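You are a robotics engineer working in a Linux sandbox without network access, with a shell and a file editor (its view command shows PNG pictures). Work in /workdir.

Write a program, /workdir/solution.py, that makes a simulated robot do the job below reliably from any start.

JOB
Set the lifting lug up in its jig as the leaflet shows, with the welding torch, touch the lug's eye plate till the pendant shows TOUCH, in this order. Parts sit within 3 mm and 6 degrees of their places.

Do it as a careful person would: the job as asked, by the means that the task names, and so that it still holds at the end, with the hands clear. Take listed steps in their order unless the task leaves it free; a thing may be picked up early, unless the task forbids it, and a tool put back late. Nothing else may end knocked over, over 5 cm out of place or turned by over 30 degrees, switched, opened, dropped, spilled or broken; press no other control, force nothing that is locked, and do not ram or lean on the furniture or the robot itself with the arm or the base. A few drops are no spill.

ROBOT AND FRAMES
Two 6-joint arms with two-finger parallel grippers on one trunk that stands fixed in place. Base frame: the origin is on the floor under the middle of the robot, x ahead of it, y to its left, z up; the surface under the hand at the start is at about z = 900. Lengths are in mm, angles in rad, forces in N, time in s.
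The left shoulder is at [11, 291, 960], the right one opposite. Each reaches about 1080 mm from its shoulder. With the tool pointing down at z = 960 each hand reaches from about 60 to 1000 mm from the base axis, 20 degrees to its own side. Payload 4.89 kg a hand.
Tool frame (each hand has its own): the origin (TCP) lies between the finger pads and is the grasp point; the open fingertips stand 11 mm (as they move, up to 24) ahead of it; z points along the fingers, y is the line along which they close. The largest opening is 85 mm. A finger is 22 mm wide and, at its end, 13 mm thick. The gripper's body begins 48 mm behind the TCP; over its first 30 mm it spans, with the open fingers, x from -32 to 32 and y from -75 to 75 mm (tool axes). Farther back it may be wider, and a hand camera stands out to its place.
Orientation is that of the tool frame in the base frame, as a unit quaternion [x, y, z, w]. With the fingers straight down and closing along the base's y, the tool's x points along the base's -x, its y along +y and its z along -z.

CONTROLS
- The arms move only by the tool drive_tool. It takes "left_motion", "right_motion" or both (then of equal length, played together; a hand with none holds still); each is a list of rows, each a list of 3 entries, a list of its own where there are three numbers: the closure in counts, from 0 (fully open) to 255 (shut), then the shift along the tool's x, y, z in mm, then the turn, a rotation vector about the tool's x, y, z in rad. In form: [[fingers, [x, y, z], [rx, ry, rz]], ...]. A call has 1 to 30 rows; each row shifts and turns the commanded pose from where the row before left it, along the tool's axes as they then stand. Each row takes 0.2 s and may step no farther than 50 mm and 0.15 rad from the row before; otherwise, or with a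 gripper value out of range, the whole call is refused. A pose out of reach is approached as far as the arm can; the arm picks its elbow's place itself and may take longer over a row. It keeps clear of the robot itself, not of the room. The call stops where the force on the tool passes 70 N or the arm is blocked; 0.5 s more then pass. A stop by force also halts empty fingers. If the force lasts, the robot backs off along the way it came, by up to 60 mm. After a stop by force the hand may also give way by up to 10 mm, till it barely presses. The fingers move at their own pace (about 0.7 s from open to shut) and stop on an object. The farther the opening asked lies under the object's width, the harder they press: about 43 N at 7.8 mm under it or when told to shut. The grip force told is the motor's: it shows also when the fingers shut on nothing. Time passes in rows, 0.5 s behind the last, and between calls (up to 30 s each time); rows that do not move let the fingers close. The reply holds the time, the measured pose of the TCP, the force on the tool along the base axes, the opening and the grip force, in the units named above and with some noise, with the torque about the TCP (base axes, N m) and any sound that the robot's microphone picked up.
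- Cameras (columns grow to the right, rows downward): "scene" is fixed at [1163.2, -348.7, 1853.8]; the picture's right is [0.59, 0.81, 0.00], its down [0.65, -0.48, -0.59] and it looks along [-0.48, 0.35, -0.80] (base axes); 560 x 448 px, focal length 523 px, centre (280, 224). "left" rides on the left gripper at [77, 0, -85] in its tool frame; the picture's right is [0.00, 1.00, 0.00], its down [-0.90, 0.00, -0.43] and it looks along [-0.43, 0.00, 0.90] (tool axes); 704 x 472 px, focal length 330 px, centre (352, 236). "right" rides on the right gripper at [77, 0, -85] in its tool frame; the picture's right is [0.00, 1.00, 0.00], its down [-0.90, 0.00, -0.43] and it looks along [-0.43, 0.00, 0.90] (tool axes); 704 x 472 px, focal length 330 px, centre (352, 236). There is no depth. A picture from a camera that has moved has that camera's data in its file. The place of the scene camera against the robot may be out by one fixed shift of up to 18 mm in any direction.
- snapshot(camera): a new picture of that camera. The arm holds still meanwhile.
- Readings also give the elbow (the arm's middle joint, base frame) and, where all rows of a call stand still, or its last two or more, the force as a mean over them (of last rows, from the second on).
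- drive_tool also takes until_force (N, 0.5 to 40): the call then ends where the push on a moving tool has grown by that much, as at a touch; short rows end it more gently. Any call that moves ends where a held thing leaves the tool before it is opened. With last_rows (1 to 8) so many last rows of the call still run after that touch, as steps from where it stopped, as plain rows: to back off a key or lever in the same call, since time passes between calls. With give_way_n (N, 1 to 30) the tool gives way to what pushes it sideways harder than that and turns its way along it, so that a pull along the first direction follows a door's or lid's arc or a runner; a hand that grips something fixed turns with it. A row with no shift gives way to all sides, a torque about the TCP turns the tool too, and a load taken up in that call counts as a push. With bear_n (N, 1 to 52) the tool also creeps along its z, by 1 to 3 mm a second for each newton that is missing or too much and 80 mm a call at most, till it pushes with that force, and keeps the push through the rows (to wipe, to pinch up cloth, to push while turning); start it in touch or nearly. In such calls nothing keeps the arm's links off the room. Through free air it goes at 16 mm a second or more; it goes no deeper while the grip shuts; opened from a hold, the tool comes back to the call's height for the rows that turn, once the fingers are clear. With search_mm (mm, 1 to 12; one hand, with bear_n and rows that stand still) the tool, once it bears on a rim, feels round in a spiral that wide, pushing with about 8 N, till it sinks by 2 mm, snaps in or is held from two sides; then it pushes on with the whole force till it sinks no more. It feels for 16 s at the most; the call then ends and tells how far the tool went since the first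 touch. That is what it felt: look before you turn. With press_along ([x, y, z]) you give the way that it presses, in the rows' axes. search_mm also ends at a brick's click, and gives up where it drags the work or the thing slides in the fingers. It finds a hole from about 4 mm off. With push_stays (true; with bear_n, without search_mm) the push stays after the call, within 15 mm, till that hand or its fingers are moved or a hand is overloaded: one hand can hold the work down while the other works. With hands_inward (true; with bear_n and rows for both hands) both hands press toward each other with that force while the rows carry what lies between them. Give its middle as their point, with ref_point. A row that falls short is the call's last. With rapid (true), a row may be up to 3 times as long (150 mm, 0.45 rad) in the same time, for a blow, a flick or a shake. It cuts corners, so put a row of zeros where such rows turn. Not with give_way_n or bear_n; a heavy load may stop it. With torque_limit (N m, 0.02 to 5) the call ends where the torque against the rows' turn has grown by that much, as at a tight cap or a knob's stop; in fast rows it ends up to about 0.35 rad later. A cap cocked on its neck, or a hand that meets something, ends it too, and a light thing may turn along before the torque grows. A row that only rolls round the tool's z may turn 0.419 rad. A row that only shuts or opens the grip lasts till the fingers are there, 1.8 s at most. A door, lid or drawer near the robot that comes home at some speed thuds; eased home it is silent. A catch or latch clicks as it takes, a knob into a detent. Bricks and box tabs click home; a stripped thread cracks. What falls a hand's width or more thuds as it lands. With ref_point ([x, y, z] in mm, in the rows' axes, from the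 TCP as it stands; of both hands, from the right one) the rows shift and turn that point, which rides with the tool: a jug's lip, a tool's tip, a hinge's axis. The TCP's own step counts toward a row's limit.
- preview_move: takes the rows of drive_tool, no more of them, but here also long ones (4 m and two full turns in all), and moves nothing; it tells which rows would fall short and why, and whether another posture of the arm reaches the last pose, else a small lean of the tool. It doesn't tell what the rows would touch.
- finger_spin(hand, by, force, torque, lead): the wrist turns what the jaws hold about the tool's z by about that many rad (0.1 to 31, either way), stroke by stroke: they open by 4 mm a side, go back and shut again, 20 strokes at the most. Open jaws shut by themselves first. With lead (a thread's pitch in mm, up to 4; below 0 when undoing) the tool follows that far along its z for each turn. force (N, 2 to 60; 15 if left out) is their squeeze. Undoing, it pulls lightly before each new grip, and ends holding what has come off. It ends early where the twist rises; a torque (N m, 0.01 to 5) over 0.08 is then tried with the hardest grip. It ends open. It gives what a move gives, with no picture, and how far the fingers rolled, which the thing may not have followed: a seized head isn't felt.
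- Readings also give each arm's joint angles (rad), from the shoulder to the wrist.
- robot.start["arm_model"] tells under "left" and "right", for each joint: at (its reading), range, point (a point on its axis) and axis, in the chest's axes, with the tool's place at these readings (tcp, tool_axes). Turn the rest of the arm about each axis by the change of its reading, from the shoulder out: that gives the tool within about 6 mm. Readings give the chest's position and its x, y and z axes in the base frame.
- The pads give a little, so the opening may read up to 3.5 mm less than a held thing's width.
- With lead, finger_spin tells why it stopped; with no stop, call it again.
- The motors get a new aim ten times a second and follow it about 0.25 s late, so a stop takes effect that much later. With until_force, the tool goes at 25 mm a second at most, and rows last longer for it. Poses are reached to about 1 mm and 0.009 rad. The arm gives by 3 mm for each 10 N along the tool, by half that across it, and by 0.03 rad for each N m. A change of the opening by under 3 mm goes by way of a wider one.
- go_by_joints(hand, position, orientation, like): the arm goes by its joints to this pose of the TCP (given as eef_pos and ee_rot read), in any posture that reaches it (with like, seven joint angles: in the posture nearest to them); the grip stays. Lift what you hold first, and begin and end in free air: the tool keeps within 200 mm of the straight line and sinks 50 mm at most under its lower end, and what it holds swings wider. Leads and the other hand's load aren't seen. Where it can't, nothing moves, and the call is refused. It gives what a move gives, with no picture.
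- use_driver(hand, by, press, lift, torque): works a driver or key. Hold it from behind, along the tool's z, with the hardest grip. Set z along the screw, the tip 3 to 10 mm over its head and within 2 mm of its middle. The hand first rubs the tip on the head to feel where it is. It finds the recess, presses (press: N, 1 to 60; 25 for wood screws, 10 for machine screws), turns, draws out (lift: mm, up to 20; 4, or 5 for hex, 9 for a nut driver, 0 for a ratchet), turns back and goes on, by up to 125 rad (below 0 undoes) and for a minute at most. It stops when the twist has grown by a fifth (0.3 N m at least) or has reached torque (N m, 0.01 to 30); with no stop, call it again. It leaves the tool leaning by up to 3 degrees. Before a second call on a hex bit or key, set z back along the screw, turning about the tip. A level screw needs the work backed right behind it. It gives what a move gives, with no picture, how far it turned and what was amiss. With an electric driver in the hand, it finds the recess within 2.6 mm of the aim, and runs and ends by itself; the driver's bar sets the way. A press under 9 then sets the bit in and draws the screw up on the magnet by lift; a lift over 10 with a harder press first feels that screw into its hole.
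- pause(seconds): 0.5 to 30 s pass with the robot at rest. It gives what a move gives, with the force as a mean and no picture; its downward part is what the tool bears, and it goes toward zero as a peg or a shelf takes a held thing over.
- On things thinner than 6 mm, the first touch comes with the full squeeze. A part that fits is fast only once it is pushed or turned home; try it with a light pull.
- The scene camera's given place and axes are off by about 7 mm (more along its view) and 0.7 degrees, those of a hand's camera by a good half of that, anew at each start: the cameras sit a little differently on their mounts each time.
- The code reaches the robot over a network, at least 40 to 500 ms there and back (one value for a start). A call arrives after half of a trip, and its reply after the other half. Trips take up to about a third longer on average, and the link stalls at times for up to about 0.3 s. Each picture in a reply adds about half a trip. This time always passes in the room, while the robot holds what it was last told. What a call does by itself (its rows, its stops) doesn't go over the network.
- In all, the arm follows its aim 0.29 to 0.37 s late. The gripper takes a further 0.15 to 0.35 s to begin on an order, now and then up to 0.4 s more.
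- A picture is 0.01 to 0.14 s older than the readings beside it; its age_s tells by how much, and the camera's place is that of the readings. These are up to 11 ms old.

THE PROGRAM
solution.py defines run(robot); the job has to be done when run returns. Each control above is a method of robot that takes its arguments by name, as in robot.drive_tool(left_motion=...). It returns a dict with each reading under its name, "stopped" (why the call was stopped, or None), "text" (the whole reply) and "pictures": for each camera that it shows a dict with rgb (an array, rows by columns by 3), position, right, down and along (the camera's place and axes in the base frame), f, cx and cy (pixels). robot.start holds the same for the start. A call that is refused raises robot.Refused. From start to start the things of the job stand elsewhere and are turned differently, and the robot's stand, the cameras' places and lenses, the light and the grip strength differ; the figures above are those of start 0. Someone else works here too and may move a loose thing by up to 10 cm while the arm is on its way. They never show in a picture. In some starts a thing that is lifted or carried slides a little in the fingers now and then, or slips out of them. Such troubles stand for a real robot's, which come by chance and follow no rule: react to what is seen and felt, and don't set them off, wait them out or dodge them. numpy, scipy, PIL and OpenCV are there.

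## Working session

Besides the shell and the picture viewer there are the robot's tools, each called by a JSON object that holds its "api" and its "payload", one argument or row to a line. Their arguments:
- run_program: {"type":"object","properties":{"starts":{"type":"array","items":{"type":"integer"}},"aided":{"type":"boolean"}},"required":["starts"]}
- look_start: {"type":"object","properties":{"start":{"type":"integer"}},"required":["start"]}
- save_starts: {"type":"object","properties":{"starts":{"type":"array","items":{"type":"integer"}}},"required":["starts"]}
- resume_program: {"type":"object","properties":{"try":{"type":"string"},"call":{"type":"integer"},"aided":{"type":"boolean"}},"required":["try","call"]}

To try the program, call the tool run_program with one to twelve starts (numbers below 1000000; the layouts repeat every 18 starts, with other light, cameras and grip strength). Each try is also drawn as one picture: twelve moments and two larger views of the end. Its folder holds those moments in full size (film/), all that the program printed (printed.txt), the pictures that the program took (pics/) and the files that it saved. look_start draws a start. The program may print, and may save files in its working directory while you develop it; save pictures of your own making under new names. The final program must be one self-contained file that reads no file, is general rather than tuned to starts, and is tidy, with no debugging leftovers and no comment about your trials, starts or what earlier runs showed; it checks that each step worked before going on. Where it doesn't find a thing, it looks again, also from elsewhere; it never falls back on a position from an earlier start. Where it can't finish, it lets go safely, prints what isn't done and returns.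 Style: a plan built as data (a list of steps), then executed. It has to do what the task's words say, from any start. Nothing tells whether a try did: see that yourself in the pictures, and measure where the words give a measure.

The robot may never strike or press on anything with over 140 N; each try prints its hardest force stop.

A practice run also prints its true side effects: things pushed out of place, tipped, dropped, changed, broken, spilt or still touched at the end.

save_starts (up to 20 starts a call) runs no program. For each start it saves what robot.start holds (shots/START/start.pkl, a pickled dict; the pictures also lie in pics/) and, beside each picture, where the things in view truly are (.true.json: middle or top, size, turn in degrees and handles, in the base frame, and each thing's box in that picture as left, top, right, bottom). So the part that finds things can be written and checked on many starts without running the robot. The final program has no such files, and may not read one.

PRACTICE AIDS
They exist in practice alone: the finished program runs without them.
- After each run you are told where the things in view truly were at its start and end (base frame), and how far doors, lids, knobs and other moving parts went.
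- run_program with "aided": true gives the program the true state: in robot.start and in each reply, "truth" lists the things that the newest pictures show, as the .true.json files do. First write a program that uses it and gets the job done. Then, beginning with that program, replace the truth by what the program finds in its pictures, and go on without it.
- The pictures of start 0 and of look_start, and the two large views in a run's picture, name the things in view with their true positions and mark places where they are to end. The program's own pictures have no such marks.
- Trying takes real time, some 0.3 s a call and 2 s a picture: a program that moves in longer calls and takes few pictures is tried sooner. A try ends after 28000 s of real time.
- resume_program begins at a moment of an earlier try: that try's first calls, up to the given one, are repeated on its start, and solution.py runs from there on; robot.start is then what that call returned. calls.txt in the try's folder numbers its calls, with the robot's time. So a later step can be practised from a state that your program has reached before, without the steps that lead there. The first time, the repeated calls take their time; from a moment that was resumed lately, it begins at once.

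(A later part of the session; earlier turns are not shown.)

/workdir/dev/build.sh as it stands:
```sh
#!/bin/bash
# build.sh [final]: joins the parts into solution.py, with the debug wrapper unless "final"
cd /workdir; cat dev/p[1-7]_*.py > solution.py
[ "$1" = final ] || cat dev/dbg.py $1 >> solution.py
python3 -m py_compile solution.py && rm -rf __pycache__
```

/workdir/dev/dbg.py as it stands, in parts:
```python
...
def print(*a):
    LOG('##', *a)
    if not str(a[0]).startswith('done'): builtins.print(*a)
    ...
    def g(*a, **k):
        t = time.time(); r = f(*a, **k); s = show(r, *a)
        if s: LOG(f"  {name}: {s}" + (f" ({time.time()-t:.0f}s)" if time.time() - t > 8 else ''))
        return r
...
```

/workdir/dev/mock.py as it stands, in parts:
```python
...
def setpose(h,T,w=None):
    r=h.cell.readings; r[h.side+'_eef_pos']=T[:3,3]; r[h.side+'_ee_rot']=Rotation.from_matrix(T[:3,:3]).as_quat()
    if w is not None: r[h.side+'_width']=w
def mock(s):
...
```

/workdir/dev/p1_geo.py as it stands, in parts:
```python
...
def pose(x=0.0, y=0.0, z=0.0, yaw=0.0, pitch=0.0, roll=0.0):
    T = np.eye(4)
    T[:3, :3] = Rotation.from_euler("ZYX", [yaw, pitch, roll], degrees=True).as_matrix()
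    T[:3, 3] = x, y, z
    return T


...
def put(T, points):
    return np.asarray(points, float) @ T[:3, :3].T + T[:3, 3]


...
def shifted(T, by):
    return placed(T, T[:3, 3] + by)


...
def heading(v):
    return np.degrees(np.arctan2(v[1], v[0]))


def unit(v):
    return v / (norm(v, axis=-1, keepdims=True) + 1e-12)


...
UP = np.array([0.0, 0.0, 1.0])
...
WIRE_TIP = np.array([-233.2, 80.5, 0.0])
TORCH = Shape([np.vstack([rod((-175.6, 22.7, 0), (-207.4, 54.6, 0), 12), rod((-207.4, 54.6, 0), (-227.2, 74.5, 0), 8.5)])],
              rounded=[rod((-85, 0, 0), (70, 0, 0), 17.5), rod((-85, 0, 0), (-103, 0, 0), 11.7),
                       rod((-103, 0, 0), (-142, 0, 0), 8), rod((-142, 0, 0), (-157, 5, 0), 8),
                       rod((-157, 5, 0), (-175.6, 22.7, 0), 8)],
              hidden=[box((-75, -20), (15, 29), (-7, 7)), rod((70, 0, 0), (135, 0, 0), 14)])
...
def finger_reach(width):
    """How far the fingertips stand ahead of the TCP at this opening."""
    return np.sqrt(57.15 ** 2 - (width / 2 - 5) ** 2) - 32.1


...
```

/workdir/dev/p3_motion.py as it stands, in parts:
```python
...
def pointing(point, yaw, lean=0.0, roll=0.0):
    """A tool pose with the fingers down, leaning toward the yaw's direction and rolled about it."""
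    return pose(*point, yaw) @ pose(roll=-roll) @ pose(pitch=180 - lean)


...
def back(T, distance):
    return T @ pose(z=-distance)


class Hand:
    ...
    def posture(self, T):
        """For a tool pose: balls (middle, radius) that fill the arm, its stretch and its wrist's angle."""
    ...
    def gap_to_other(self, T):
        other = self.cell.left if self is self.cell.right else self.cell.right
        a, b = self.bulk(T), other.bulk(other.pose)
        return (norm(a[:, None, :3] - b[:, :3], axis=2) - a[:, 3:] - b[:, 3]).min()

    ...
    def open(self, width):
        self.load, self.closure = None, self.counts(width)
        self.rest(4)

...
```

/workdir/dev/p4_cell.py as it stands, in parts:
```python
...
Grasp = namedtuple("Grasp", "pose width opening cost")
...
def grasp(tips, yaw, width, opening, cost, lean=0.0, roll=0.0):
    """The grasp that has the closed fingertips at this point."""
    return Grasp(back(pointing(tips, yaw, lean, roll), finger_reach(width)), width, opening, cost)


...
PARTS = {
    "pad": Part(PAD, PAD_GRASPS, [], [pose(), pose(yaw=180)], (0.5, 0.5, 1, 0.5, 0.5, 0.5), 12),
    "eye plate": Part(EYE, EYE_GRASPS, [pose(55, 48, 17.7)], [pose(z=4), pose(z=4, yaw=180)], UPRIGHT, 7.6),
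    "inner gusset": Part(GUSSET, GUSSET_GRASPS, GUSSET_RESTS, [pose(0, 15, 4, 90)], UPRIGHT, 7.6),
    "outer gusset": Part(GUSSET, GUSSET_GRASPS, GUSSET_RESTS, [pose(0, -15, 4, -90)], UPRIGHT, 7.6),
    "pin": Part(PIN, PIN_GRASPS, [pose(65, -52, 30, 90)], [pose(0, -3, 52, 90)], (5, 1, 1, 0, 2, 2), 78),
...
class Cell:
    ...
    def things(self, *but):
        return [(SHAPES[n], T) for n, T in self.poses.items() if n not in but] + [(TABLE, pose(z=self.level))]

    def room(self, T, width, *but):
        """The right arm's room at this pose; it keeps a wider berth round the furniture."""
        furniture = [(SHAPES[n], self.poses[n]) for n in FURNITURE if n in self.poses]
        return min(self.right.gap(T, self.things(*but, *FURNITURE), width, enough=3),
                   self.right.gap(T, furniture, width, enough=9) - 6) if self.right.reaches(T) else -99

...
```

```bash
cd /workdir
cat > /tmp/t.py <<'E'
exec(open('dev/mock.py').read())
G=[(x,yaw,lean,roll,grasp((x, 0, -depth), yaw, width, width + 12, cost + abs(lean) / 40 +abs(roll)/30+ yaw / 600, lean,roll))
              for x, depth, width, cost in ((-13, 8, 28, 0), (-4, 7, 28, 0.3), (13, 5, 16, 0.6), (32.5, 5, 16, 0.9))
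              for yaw in (0, 180) for lean in (0, 10, -10, 20, -20, 30, -30,38,-38) for roll in (0,20,-20)]
G.sort(key=lambda g:g[-1].cost)
for s in range(18):
    c=mock(s); t=time.time(); L=c.lug
    for n in list(PARTS)[:4]: c.poses[n]=L@PARTS[n].seats[0]; c.seated.append(n)
    P=c.poses['board']@PARTS['pin'].rests[0]; seat=L@PARTS['pin'].seats[0]; gap=82; out=[]
    for stage in range(5):
        best=None
        for *k,g in G:
            if best and g.cost*10>=best[0]: break
            if min(c.room(back(P@g.pose,d),g.opening) for d in (0,30))<.5: continue
            e=None
            for x in [*np.arange(gap,0,-4),0]:
                if c.room(seat@pose(-x)@g.pose,g.width+8)<.5: break
                e=x
            if e is not None and (not best or e+g.cost*10<best[0]): best=(e+g.cost*10,e,k)
        out.append(best and (int(best[1]),best[2]))
        if not best or best[1]==0: break
        gap=best[1]; P=seat@pose(-gap)
    print(s,out,round(time.time()-t,1))
E
python3 /tmp/t.py
```

```text
0 [(0, [-13, 0, 0, 0])] 0.2
1 [(0, [-13, 0, 0, 0])] 0.2
2 [(0, [-13, 0, 0, 0])] 0.2
3 [(0, [-13, 0, 0, 0])] 0.2
4 [(0, [-13, 0, 0, 0])] 0.2
5 [(0, [-13, 0, 0, 0])] 0.2
6 [(0, [-13, 0, 0, 0])] 0.2
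7 [(22, [-4, 180, 30, -20]), (0, [-13, 0, 0, 20])] 2.4
8 [(0, [-13, 0, 0, 0])] 0.1
9 [(0, [-13, 0, 0, 0])] 0.2
10 [(0, [-13, 0, 0, 0])] 0.2
11 [(0, [-13, 0, 0, 0])] 0.2
12 [(0, [-13, 0, 0, 0])] 0.2
13 [(0, [-13, 0, 0, 0])] 0.2
14 [(0, [-13, 0, 0, 20])] 0.3
15 [(6, [-13, 0, -10, 20]), (0, [-13, 0, 0, 0])] 3.7
16 [(0, [-13, 0, 0, 0])] 0.3
17 [(0, [-13, 0, 0, 0])] 0.2
```

```bash
cd /workdir; cat > dev/p6_torch.py <<'E'


# ---------------------------------------------------------------- steps: the torch

# The handle lies beyond both arms' reach in places, so the right hand lifts the torch by its neck and gives
# the handle to the left. The lift follows the pull of the cable: it is given in the frame of the torch where
# it lies, as places of the neck's bend with a roll, and the tail keeps pointing at CABLE.
BEND = np.array([-163.0, 9.5, 0.0])
CABLE = np.array([195.0, -55.0, -27.0])
LIFT = [((-194, 56, 43), 0), ((-224, 120, 113), 0), ((-250, 206, 173), 5), ((-256, 329, 193), 10)]
NECK_GRASP = Grasp(back(pointing(BEND, -35, 30), finger_reach(17) - 11), 17.5, 40, 0)
HANDLE_GRASP = Grasp(back(pointing((25, 0, 0), 0, 15, -10), 5), 35.5, 85, 0)


def lifted(home):
    """The torch's poses on its way from where it lies to where it is handed over."""
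    way = []
    for point, roll in LIFT:
        tail = unit(CABLE - point)
        way.append(home @ pose(*point, heading(tail), -np.degrees(np.arcsin(tail[2])), -roll) @ pose(*-BEND))
    return way
E
cat > /tmp/t.py <<'E'
exec(open('dev/mock.py').read())
cells={s:mock(s) for s in (0,1,2,6,7,13,10,14,15)}
for u0,lean,beta in [(25,5,10),(25,15,10),(25,22,10),(25,15,0),(25,15,20),(35,20,10)]:
    G=back(pointing((u0,0,0),0,lean,-beta),5); rows=[]
    for s,c in cells.items():
        way=lifted(c.poses['torch']); F=way[-1]; L=c.left; ob=c.things('torch')
        setpose(c.right,F@NECK_GRASP.pose,17); W=shifted(F@G@pose(pitch=0),0*UP); pre=back(F@G,65)
        r=[L.posture(F@G)[1],L.posture(pre)[1],L.gap(F@G,ob,85,enough=200),L.gap_to_other(F@G),L.gap_to_other(pre)]
        wait=pointing(put(F@G,[0,0,0])+[0,40,190],30,15); r+=[L.posture(wait)[1],L.gap(wait,ob,85,enough=200)]
        setpose(L,wait,85); r+=[min(c.right.gap_to_other(T@NECK_GRASP.pose) for T in way),min(L.gap(wait,[(TORCH,T)],enough=200) for T in way),c.right.posture(c.poses['torch']@NECK_GRASP.pose)[1],c.right.posture(back(c.poses['torch']@NECK_GRASP.pose,60))[1]]
        for yaw,slope,roll in((30,0,32),(35,5,45),(25,0,45)):
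            T=pose(*put(c.lug,[0,0,74]),yaw,slope,-roll)@pose(*-WIRE_TIP); r+=[L.gap(T@G,ob,35,enough=200),L.posture(T@G)[1]]
        rows.append(r)
    rows=np.array(rows); print(u0,lean,beta,'\n min',rows.min(0).round(),'\n max',rows.max(0).round())
E
python3 /tmp/t.py
```

```text
25 5 10 
 min [625. 671.  26.  71.  61. 650.  77. -17. 107. 621. 605.   2. 511. -32. 451. -20. 482.] 
 max [792. 830.  51.  71.  69. 799.  77. -17. 107. 799. 780.  24. 705.  -8. 642.   6. 676.]
25 15 10 
 min [596. 638.  36.  35.  41. 650.  76. -18. 107. 621. 605. -18. 482. -39. 424. -28. 451.] 
 max [767. 801.  50.  56.  41. 799.  76. -18. 107. 799. 780.  -2. 679.  -8. 621. -10. 650.]
25 22 10 
 min [575. 614.  31.   8.  20. 649.  75. -18. 107. 621. 605. -23. 463. -46. 408. -38. 432.] 
 max [750. 780.  45.  30.  24. 798.  75. -18. 107. 799. 780.  -1. 664. -11. 610.  -4. 635.]
25 15 0 
 min [561. 597.  34.  31.  32. 649.  76. -17. 107. 621. 605. -34. 446. -48. 388. -48. 419.] 
 max [728. 754.  44.  54.  32. 798.  76. -17. 107. 799. 780. -12. 646. -23. 591. -18. 623.]
25 15 20 
 min [628. 675.  22.  40.  54. 650.  76. -18. 107. 621. 605.   1. 517. -20. 461. -12. 484.] 
 max [804. 845.  51.  57.  54. 799.  76. -18. 107. 799. 780.  19. 714.   2. 656.   5. 681.]
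35 20 10 
 min [584. 623.  37.  20.  37. 650.  80. -10. 107. 621. 605. -25. 474. -45. 418. -38. 444.] 
 max [758. 788.  44.  44.  37. 800.  80. -10. 107. 799. 780.  -7. 674. -12. 618. -11. 645.]
```

```bash
cd /workdir; ls; ls dev runs; wc -l dev/p*.py
```

```text
dev
pics
runs
shots
solution.py
start0
dev:
arm.py
build.sh
cal0.py
cal1.py
dbg.py
ds.py
exp_handover.py
lib0.py
lib1.py
meas.py
mk.sh
mock.py
mont.py
p1_geo.py
p2_vision.py
p3_motion.py
p4_cell.py
p5_steps.py
p6_torch.py
p7_plan.py
vt.py
x18.npy
x5.npy
x6.npy

runs:
002_start2
003_start2
004_start2
005_start3
006_start0
007_start3
008_start3
009_start3
010_start3
011_start3
012_start3
013_start3
014_start3
015_start3
016_start1
017_start3
018_start3
019_start3
020_start18
020_start19
020_start20
020_start24
020_start25
020_start27
020_start28
020_start29
020_start30
020_start31
020_start32
020_start34
021_start3
022_start3
  231 dev/p1_geo.py
  246 dev/p2_vision.py
  177 dev/p3_motion.py
  174 dev/p4_cell.py
  143 dev/p5_steps.py
   21 dev/p6_torch.py
   30 dev/p7_plan.py
 1022 total
```

```bash
cd /workdir; cat dev/p1_geo.py; cat dev/p2_vision.py
```

```text
"""Sets a lifting lug up in its jig and touches its eye plate with the welding torch.

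Things are found by fitting edge models to the hand cameras' pictures; the cameras are
calibrated on the holes of the bench. Lengths are in mm, angles in degrees, forces in N.
A pose is a 4 x 4 matrix in the base frame.
"""
import itertools
from collections import namedtuple
from functools import lru_cache

import cv2
import numpy as np
from numpy.linalg import inv, norm
from scipy.optimize import least_squares
from scipy.spatial import ConvexHull
from scipy.spatial.transform import Rotation


class Failed(Exception):
    """A step did not work out."""


# ---------------------------------------------------------------- geometry

def pose(x=0.0, y=0.0, z=0.0, yaw=0.0, pitch=0.0, roll=0.0):
    T = np.eye(4)
    T[:3, :3] = Rotation.from_euler("ZYX", [yaw, pitch, roll], degrees=True).as_matrix()
    T[:3, 3] = x, y, z
    return T


def twist(v):
    """The pose of a shift and a rotation vector (rad)."""
    T = np.eye(4)
    T[:3, :3] = Rotation.from_rotvec(v[3:]).as_matrix()
    T[:3, 3] = v[:3]
    return T


def untwist(T):
    return np.r_[T[:3, 3], Rotation.from_matrix(T[:3, :3]).as_rotvec()]


def put(T, points):
    return np.asarray(points, float) @ T[:3, :3].T + T[:3, 3]


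def placed(T, point):
    """T's attitude at another point."""
    T = T.copy()
    T[:3, 3] = point
    return T


def shifted(T, by):
    return placed(T, T[:3, 3] + by)


def between(A, B, share):
    return A @ twist(untwist(inv(A) @ B) * share)


def apart(A, B):
    """Distance and angle between two poses."""
    v = untwist(inv(A) @ B)
    return norm(v[:3]), np.degrees(norm(v[3:]))


def heading(v):
    return np.degrees(np.arctan2(v[1], v[0]))


def unit(v):
    return v / (norm(v, axis=-1, keepdims=True) + 1e-12)


def box(xs, ys, zs):
    return np.array(list(itertools.product(xs, ys, zs)), float)


def circle(r, x=0.0, y=0.0, n=20, start=0, end=360):
    a = np.radians(np.linspace(start, end, n, endpoint=end - start < 360))
    return np.c_[x + r * np.cos(a), y + r * np.sin(a)]


def rectangle(length, width, x=0.0, y=0.0):
    return np.array([[1, 1], [-1, 1], [-1, -1], [1, -1]]) * [length / 2, width / 2] + [x, y]


def prism(outline, axis, *levels):
    """A flat outline set at each of these levels along an axis."""
    return np.vstack([np.insert(np.array(outline, float), axis, v, axis=1) for v in levels])


def rod(a, b, ra, rb=None):
    """A cylinder or cone from a to b."""
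    a, b = np.array(a, float), np.array(b, float)
    across = np.linalg.svd((b - a)[None])[2][1:]
    ring = circle(1.0, n=24) @ across
    return np.vstack([a + ra * ring, b + (rb or ra) * ring])


class Shape:
    """Convex solids with openings, kept as face planes and as points along the edges.

    An opening is an outline, the axis that it goes through and its two levels on that axis.
    Of rounded solids only the flanks are looked for, of hidden ones nothing.
    """

    def __init__(self, solids, openings=(), rounded=(), hidden=(), step=3.0):
        self.hulls, self.corners, edges = [], [], []
        for k, points in enumerate([*solids, *rounded, *hidden]):
            hull = ConvexHull(points)
            self.hulls.append(np.unique(hull.equations.round(6), axis=0))
            self.corners.append(points[hull.vertices])
            normals = hull.equations[:, :3]
            for i, (face, neighbours) in enumerate(zip(hull.simplices, hull.neighbors)):
                for corner, j in enumerate(neighbours):
                    bend = normals[i] @ normals[j]
                    if j > i and bend < 0.9999:
                        shown = k < len(solids) + (bend > 0.8) * len(rounded)
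                        edges.append((*points[np.delete(face, corner)], normals[i], normals[j], shown))
        for outline, axis, levels in openings:
            for side, level in zip((-1, 1), levels):
                rim, out = prism(outline, axis, level), side * np.eye(3)[axis]
                edges += [(a, b, out, 0 * out, True) for a, b in zip(rim, np.roll(rim, 1, 0))]
        rows = []
        for a, b, n1, n2, shown in edges:
            length = norm(b - a)
            n = int(np.ceil(length / step))
            rows += [np.r_[a + (b - a) * (i + 0.5) / n, (b - a) / length, n1, n2, shown * length / n]
                     for i in range(n)]
        self.points, self.along, self.n1, self.n2, length = np.split(np.array(rows), [3, 6, 9, 12], 1)
        self.length = length[:, 0]
        self.sharp = (self.n1 * self.n2).sum(1) < 0.8
        self.skin = np.vstack([self.points, *self.corners])
        self.middle = (self.skin.min(0) + self.skin.max(0)) / 2
        self.radius = norm(self.skin - self.middle, axis=1).max()

    def distance(self, points):
        """How far each point is outside the shape (at least)."""
        return np.min([(points @ h[:, :3].T + h[:, 3]).max(1) for h in self.hulls], axis=0)

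    def hides(self, points, eye):
        """Which of the points the shape hides from the eye."""
        rays = unit(eye - points)
        reach = norm(eye - points, axis=1)
        hit = np.zeros(len(points), bool)
        for h in self.hulls:
            rate = rays @ h[:, :3].T + 1e-9
            t = -(points @ h[:, :3].T + h[:, 3]) / rate
            enter = np.where(rate < 0, t, 0.0).max(1).clip(0)
            leave = np.where(rate > 0, t, np.inf).min(1)
            hit |= np.minimum(leave, reach) - enter > 0.3
        return hit


def clearance(bodies, obstacles, enough=30.0):
    """The smallest gap between two lists of (shape, pose)."""
    gap = enough
    for (a, A), (b, B) in itertools.product(bodies, obstacles):
        if norm(put(A, a.middle) - put(B, b.middle)) - a.radius - b.radius < gap:
            for p, q, T in ((a, b, inv(B) @ A), (b, a, inv(A) @ B)):
                points = put(T, p.skin)
                near = ((points > q.skin.min(0) - gap) & (points < q.skin.max(0) + gap)).all(1)
                if near.any():
                    gap = min(gap, q.distance(points[near]).min())
    return gap


# ---------------------------------------------------------------- the things

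BENCH = 900.0
HOLE_PITCH = 50.8
UP = np.array([0.0, 0.0, 1.0])

JIG = Shape([box((-80, 80), (-65, 65), (2, 15.3)), box((-18, 18), (36, 56), (15.3, 92.3))]
            + [np.vstack([rod((x, -10, 15.3), (x, -10, 25), 5), rod((x, -10, 25), (x, -10, 30), 3.3)])
               for x in (-38, 38)], [(circle(8.3, 0, 72.5), 1, (36, 56))])
PAD = Shape([box((-50, 50), (-28, 28), (-4, 4))],
            [(o, 2, (-4, 4)) for o in (circle(5.2, -38), circle(5.2, 38), rectangle(24.4, 6.6),
                                       rectangle(5.4, 12.4, 0, -15), rectangle(5.4, 12.4, 0, 15))])
# The upright plates have their origin in the middle of the shoulder, the pin under its head.
EYE = Shape([prism([(-26, 0), (26, 0), *circle(22, 0, 48, 13, 0, 180)], 1, -3, 3),
             box((-12, 12), (-3, 3), (-7.6, 0))], [(circle(8.3, 0, 48), 1, (-3, 3))], step=2)
GUSSET = Shape([prism([(-11.5, 0), (11.5, 0), (11.5, 12), (-1.5, 30), (-11.5, 30)], 1, -2.5, 2.5),
                box((-6, 6), (-2.5, 2.5), (-7.6, 0))], step=1.5)
PIN = Shape([rod((-22, 0, 0), (0, 0, 0), 14),
             np.vstack([rod((0, 0, 0), (73, 0, 0), 8), rod((73, 0, 0), (78, 0, 0), 5)])])
BOARD = Shape([box((-130, 130), (-85, 85), (0, 8))]
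              + [box((x - 4, x + 4), (-75, -5), (8, 16)) for x in (-95, -45)]
              + [box((23, 87), ys, (8, 26)) for ys in ((34, 44.3), (51.7, 62))]
              + [box(xs, (32, 64), (8, 22)) for xs in ((-111.5, -101.2), (-94.8, -41.2), (-34.8, -24.5))],
              hidden=[box((50, 80), (y - 4, y + 4), (8, 29)) for y in (-35, -4)], step=4)
PENDANT = Shape([box((-77, 77), (-60, 60), (0, 60))], [(rectangle(60, 17, -4, 6), 2, (0, 67))],
                hidden=[rod((54, 42, 60), (54, 42, 88), 17)], step=4)
LEAFLET = Shape([prism([(-96, 0), (-93, 0), (56, 263), (53, 265)], 0, -210, 210),
                 box((-210, 210), (-93, 94), (0, 3))]
                + [prism([(-91, 3), (85, 3), (21, 202)], 0, x - 1.5, x + 1.5) for x in (-125, 125)], step=6)
ANGLE = Shape([box((-110, 94), (-79, -3), (0, 9.5)),
               prism([*circle(29, 91, 29, 7, -90, 90), *circle(29, -91, 29, 7, 90, 270)], 1, -3, 3)],
              hidden=[box((-46, -28), (3, 92), (0, 87)), rod((-125, -53, 0), (-125, -53, 43), 13)], step=5)

# The torch lies along x from its handle, with the neck bent toward y.
WIRE_TIP = np.array([-233.2, 80.5, 0.0])
TORCH = Shape([np.vstack([rod((-175.6, 22.7, 0), (-207.4, 54.6, 0), 12), rod((-207.4, 54.6, 0), (-227.2, 74.5, 0), 8.5)])],
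              rounded=[rod((-85, 0, 0), (70, 0, 0), 17.5), rod((-85, 0, 0), (-103, 0, 0), 11.7),
                       rod((-103, 0, 0), (-142, 0, 0), 8), rod((-142, 0, 0), (-157, 5, 0), 8),
                       rod((-157, 5, 0), (-175.6, 22.7, 0), 8)],
              hidden=[box((-75, -20), (15, 29), (-7, 7)), rod((70, 0, 0), (135, 0, 0), 14)])
TABLE = Shape([box((250, 1300), (-700, 900), (-40, 0))], step=2000)


def finger_reach(width):
    """How far the fingertips stand ahead of the TCP at this opening."""
    return np.sqrt(57.15 ** 2 - (width / 2 - 5) ** 2) - 32.1


@lru_cache(None)
def gripper(width):
    tip, y = finger_reach(width), width / 2
    side = [prism([(y, tip), (y + 7, tip), (y + 13, tip - 7), (y + 13, tip - 38), (y, tip - 38)], 0, -11, 11),
            prism([(y + 6, tip - 38), (y + 30, tip - 38), (75, -36), (75, -95), (y + 6, tip - 58)], 0, -14, 14),
            prism([(y - 1, tip - 47), (y + 12, tip - 41), (y + 14, tip - 52), (20, -70), (5, -65)], 0, -20, 20),
            box((-17, 17), (55, 75), (-95, -36))]
    body = [np.vstack([box((-19, 19), (-38, 38), (-48,)), box((-39, 39), (-44, 44), (-100, -150))]),
            box((-57, -32), (-19, 19), (-130, -85))]
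    return Shape(side + [s * [1, -1, 1] for s in side] + body, step=5)


CAMERA_BODY = Shape([box((36, 100), (-24, 24), (-117, -81))], step=5)


# ---------------------------------------------------------------- seeing

class View:
    """A picture with its camera; mount is the camera's correction, shared by its pictures."""

    def __init__(self, picture, mount, hiders):
        self.rgb = np.ascontiguousarray(picture["rgb"], np.uint8)
        self.f = picture["f"]
        self.centre = np.array([picture["cx"], picture["cy"]]) - 0.5
        self.size = np.array(self.rgb.shape[1::-1])
        self.given = np.eye(4)
        axes = np.array([picture[k] for k in ("right", "down", "along")], float).T
        self.given[:3] = np.c_[Rotation.from_matrix(axes).as_matrix(), picture["position"]]
        self.mount, self.hiders = mount, hiders
        self.soft = cv2.GaussianBlur(self.rgb.astype(np.float32) + 30, (0, 0), 0.7)

    def camera(self):
        return self.given @ twist(self.mount)

    def project(self, points):
        q = put(inv(self.camera()), points)
        return q[..., :2] / np.maximum(q[..., 2:], 1.0) * self.f + self.centre

    def ray(self, pixels):
        flat = (np.asarray(pixels, float) - self.centre) / self.f
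        return np.insert(flat, 2, 1.0, axis=-1) @ self.camera()[:3, :3].T

    def on_level(self, pixels, z):
        eye, rays = self.camera()[:3, 3], self.ray(pixels)
        return eye + rays * (z - eye[2]) / np.minimum(rays[..., 2:], -1e-3)

    def inside(self, pixels, margin=3):
        return ((pixels > margin) & (pixels < self.size - 1 - margin)).all(-1)

    def sees(self, points, others=()):
        eye, seen = self.camera()[:3, 3], self.inside(self.project(points))
        for shape, T in [*self.hiders, *others]:
            if seen.any():
                seen[seen] = ~shape.hides(put(inv(T), points[seen]), put(inv(T), eye))
        return seen

    def edges(self, shape, T, others=()):
        """The shape's visible edge points, their pixels, normals and lengths in the picture."""
        to_eye = put(inv(T), self.camera()[:3, 3]) - shape.points
        front1, front2 = (shape.n1 * to_eye).sum(1) > 0, (shape.n2 * to_eye).sum(1) > 0
        shown = ((front1 != front2) | (shape.sharp & front1)) & (shape.length > 0)
        shown[shown] = self.sees(put(T, shape.points[shown]), [(shape, T), *others])
        points = shape.points[shown]
        pixels = self.project(put(T, points))
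        along = self.project(put(T, points + shape.along[shown])) - pixels
        return points, pixels, unit(along[:, ::-1] * [-1, 1]), norm(along, axis=1) * shape.length[shown]

    def grain(self, blur):
        """The direction of the picture's edges, as a field of doubled angles."""
        gx, gy = (cv2.Sobel(self.soft, -1, *d, scale=1 / 8) / self.soft for d in ((1, 0), (0, 1)))
        xx, yy, xy = (gx * gx).mean(2), (gy * gy).mean(2), (gx * gy).mean(2)
        field = np.dstack([xx - yy, 2 * xy]) / (xx + yy + 0.025 ** 2)[..., None]
        return cv2.GaussianBlur(field, (0, 0), blur)

    def coloured(self, colour):
        """The pixels of this colour, measured against the picture's usual colour."""
        rgb = self.soft - 29
        lit = rgb[abs(rgb.mean(2) - 140) < 80]
        cast = np.median(lit / lit.mean(1, keepdims=True), axis=0)
        hue, saturation, value = cv2.split(cv2.cvtColor(rgb / cast, cv2.COLOR_RGB2HSV))
        low, high = colour.hue
        mask = ((hue - low) % 360 <= high - low) & (saturation >= colour.vivid) & (value > colour.bright)
        return cv2.morphologyEx(np.uint8(mask), cv2.MORPH_OPEN, np.ones((5, 5)))


def sample(image, pixels):
    flat = pixels.reshape(-1, 2).astype(np.float32)
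    rows = np.resize(flat, (len(flat) // 1024 + 1, 1024, 2))
    values = cv2.remap(image, rows, None, cv2.INTER_LINEAR, borderMode=cv2.BORDER_REPLICATE)
    return values.reshape(-1, *image.shape[2:])[:len(flat)].reshape(*pixels.shape[:-1], *image.shape[2:])


def nearest_edges(view, pixels, normals, reach):
    """How far along each normal the likeliest edge lies (pixels), and how clear it is (0 to 1)."""
    t = np.arange(-reach - 1, reach + 1.1, 0.5)
    line = pixels[:, None] + t[:, None] * normals[:, None]
    aside = normals[:, None, ::-1] * [-0.7, 0.7]
    profile = (sample(view.soft, line + aside) + sample(view.soft, line - aside)) / 2
    slope = norm(profile[:, 2:] - profile[:, :-2], axis=2) / norm(profile.mean(1), axis=1)[:, None]
    before, here, after, t = slope[:, :-2], slope[:, 1:-1], slope[:, 2:], t[2:-2]
    clear = here ** 2 / (here ** 2 + 0.025 ** 2) * ((here >= before) & (here > after))
    best = np.arange(len(pixels)), (clear * here ** 0.3 * np.exp(-0.5 * (t / reach) ** 2)).argmax(1)
    fine = (after - before)[best] / np.maximum((2 * here - before - after)[best], 1e-6) / 4
    return t[best[1]] + fine.clip(-0.3, 0.3), clear[best]


def fit(shape, T, views, slack, others=(), reaches=(6, 4, 3, 2, 2, 1.5)):
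    """Moves the shape onto the pictures' edges; slack is how far it may be off along and about
    its axes. Gives the pose and the share of its edges that were found."""
    start, score = T, 0.0
    slack = np.r_[slack[:3], np.radians(slack[3:])] + 1e-5
    nudges = np.diag([0.1] * 3 + [1e-3] * 3)
    for reach in reaches:
        rows = []
        for view in views:
            points, pixels, normals, length = view.edges(shape, T, others)
            if len(points):
                moved = [((view.project(put(T @ twist(n), points)) - pixels) * normals).sum(1) / n.sum()
                         for n in nudges]
                rows.append(np.column_stack([*moved, *nearest_edges(view, pixels, normals, reach), length]))
        if not rows:
            return T, 0.0
        rows = np.vstack(rows)
        J, (off, clear, length) = rows[:, :6], rows[:, 6:].T
        step, gone = np.zeros(6), untwist(inv(start) @ T)
        for scale in np.linspace(reach, reach / 3, 5):
            w = clear * length / 8 / (1 + ((off - J @ step) / scale) ** 2) ** 2
            step = np.linalg.solve((J.T * w) @ J + np.diag(slack ** -2), J.T @ (w * off) - gone / slack ** 2)
        T = T @ twist(step)
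        score = (clear * np.exp(-0.5 * (off - J @ step) ** 2)) @ length / (length.sum() + 20)
    return T, score


def search(shape, view, places, attitudes, step, keep=5):
    """The poses, of all these places and attitudes, that lie best on the picture's edges."""
    camera, found = view.camera(), []
    field = view.grain(0.4 * step * view.f / norm(places.mean(0) - camera[:3, 3]))
    field[[0, -1]] = field[:, [0, -1]] = 0
    cells = np.unique((places[:, :2] - places[:, :2].min(0)) // 180, axis=0, return_inverse=True)[1].ravel()
    for cell, attitude in itertools.product(range(cells.max() + 1), attitudes):
        group = places[cells == cell]
        points, _, normals, length = view.edges(shape, shifted(attitude, group.mean(0)))
        if len(points) < 12:
            continue
        pick = np.searchsorted(length.cumsum(), (np.arange(90) + 0.5) / 90 * length.sum())
        nx, ny = normals[pick].T
        x, y, z = (np.float32(put(inv(camera), group).T)[..., None]
                   + np.float32(put(attitude, points[pick]) @ camera[:3, :3]).T[:, None])
        u, v = (np.float32(q / z.clip(1) * view.f + c) for q, c in zip((x, y), view.centre))
        match = cv2.remap(field, u, v, cv2.INTER_LINEAR).reshape(len(group), -1)
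        scores = match @ np.c_[nx * nx - ny * ny, 2 * nx * ny].ravel() * np.sqrt(length.sum())
        found.append((scores.max(), shifted(attitude, group[scores.argmax()])))
    best = []
    for _, T in sorted(found, key=lambda f: -f[0]):
        if len(best) < keep and all(np.hypot(*apart(T, other)) > 15 for other in best):
            best.append(T)
    return best


def bench_holes(view):
    """The pixels of the middles of the round holes in the bench."""
    grey = view.soft.mean(2)
    corner = view.on_level(view.centre, BENCH) - [330, 330, 0]
    ground = corner + 1.5 * np.dstack([*np.mgrid[:440, :440], np.zeros((440, 440))])
    flat = np.log(sample(grey, view.project(ground)))
    spokes, t = prism(circle(1.0, n=24), 2, 0.0), np.linspace(-3, 3, 25)
    solve = np.linalg.pinv(np.c_[spokes[:, :2], np.ones(24)])
    r, holes = 1.5 * np.hypot(*np.mgrid[-9:10, -9:10]), []
    for radius in (4.1, 8.5):
        disc, ring = (np.float32(m / m.sum()) for m in (r < radius - 0.5, abs(r - radius - 3.5) < 1.5))
        rim = cv2.filter2D(flat, -1, ring)
        spread = np.sqrt(abs(cv2.filter2D(flat * flat, -1, ring) - rim * rim))
        dark = rim - cv2.filter2D(flat, -1, disc) - 3 * spread
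        middles = ground[(dark == cv2.dilate(dark, np.ones((11, 11)))) & (dark > 0.12)]
        if not len(middles):
            continue
        for _ in range(3):
            pixels = view.project(middles[:, None, None] + spokes[:, None] * (radius + t)[:, None])
            rise = np.gradient(sample(grey, pixels), axis=2)
            w = (rise - 0.6 * rise.max(2, keepdims=True)).clip(0) + 1e-9
            edge = (w * t).sum(2) / w.sum(2)
            change = edge @ solve.T
            middles[:, :2] += change[:, :2]
        ragged = (edge - change[:, :2] @ spokes[:, :2].T).std(1)
        good = (ragged < 0.3) & (abs(change[:, 2]) < 1.2) & view.inside(pixels).all((1, 2))
        holes += list(view.project(middles[good]))
    return np.reshape(holes, (-1, 2))


def calibrate(sightings, grid=None):
    """Corrects a camera's mount so that the holes in its pictures fall on one square grid.
    Gives the grid's pose, which is also fitted unless it is given."""
    sightings = [(view, holes) for view, holes in sightings if len(holes) > 3]
    if not sightings:
        raise Failed("the holes of the bench were not seen")
    mount, known = sightings[0][0].mount, grid is not None
    if not known:
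        view, holes = max(sightings, key=lambda s: len(s[1]))
        points = view.on_level(holes, BENCH)
        phase = lambda yaw: np.exp(2j * np.pi * put(pose(yaw=-yaw), points)[:, :2] / HOLE_PITCH).mean(0)
        yaw = max(np.arange(-45, 45, 0.5), key=lambda a: abs(phase(a)).sum())
        grid = pose(yaw=yaw) @ pose(*np.angle(phase(yaw)) * HOLE_PITCH / 2 / np.pi, BENCH)
        grid = grid @ pose(*np.round(put(inv(grid), points.mean(0)) / HOLE_PITCH) * HOLE_PITCH)
    prior = np.array([8, 8, 8, 0.02, 0.02, 0.02] + ([1e-3] * 3 + [1e-6] if known else [30, 30, 1, 0.1]))
    x = np.r_[mount, 0, 0, 0, 0]
    moved = lambda v: grid @ twist(np.r_[v[6:9], 0, 0, v[9]])

    def misses(v):
        mount[:] = v[:6]
        return np.concatenate([(view.project(put(moved(v), n)) - holes).ravel()
                               for (view, holes), n in zip(sightings, nodes)] + [0.2 * v / prior])

    for scale in (3.0, 1.0, 0.4):
        nodes = [np.round(put(inv(moved(x)), view.on_level(holes, BENCH)) / HOLE_PITCH) * HOLE_PITCH
                 for view, holes in sightings]
        x = least_squares(misses, x, loss="cauchy", f_scale=scale, x_scale=prior).x
    if np.median(abs(misses(x))) > 0.8:
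        raise Failed("the camera could not be calibrated on the bench")
    return moved(x)


def turns(step, span=360, **lean):
    return [pose(yaw=yaw, **lean) for yaw in np.arange(0, span, step)]


Colour = namedtuple("Colour", "hue vivid bright")
YELLOW, WOOD, GREEN = Colour((42, 66), 0.45, 60), Colour((22, 55), 0.1, 110), Colour((60, 100), 0.5, 50)
COPPER, BLUISH, PALE = Colour((15, 40), 0.4, 60), Colour((200, 235), 0.18, 70), Colour((0, 360), 0.0, 130)

# How to find a thing: a point of it with its colour and height over the bench, the attitudes and the
# spacing of the places that are tried, how far these may be off, and the score that is asked.
Kind = namedtuple("Kind", "shape point colour height attitudes step slack good")
FLAT = (6, 6, 0.3, 0.05, 0.05, 6)
TIPPED = turns(8, 180) + turns(8, roll=27) + turns(8, pitch=18)
KINDS = {
    "jig": Kind(JIG, (0, 46, 92), YELLOW, 92, turns(5), 5, FLAT, 0.62),
    "board": Kind(BOARD, (0, 45, 8), WOOD, 8, turns(4), 6, FLAT, 0.5),
    "pendant": Kind(PENDANT, (-4, 6, 67), GREEN, 67, turns(5), 5, FLAT, 0.55),
    "torch": Kind(TORCH, (-208, 54, 0), COPPER, 17, turns(3), 4, (6, 6, 1, 3, 1, 6), 0.55),
    "leaflet": Kind(LEAFLET, (170, 40, 3), PALE, 3, turns(5), 12, (12, 12, 0.3, 0.05, 0.05, 4), 0.45),
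    "steel angle": Kind(ANGLE, (0, -40, 9), BLUISH, 9, turns(5), 8, FLAT, 0.55),
    "pad": Kind(PAD, (22, 0, 4), BLUISH, 20, TIPPED, 4, (6, 6, 8, 15, 15, 6), 0.6),
}


def find(kind, views, level, others=(), near=None):
    """The best poses of a thing in these pictures, with their scores. It is searched for in the first."""
    view = views[0]
    mask = cv2.dilate(view.coloured(kind.colour), np.ones((7, 7)))
    places = view.on_level(np.argwhere(mask)[:, ::-1], level + kind.height)
    middle, radius = near or (view.camera()[:3, 3], 550)
    places = places[norm((places - middle)[:, :2], axis=1) < radius]
    if not len(places):
        return []
    places[:, :2] = np.round(places[:, :2] / kind.step) * kind.step
    attitudes = [A @ pose(*np.negative(kind.point)) for A in kind.attitudes]
    guesses = search(kind.shape, view, np.unique(places.round(3), axis=0), attitudes, kind.step)
    reaches = (kind.step + 2, 5, 4, 3, 2, 2, 1.5)
    return sorted((fit(kind.shape, T, views, kind.slack, others, reaches) for T in guesses), key=lambda f: -f[1])
```

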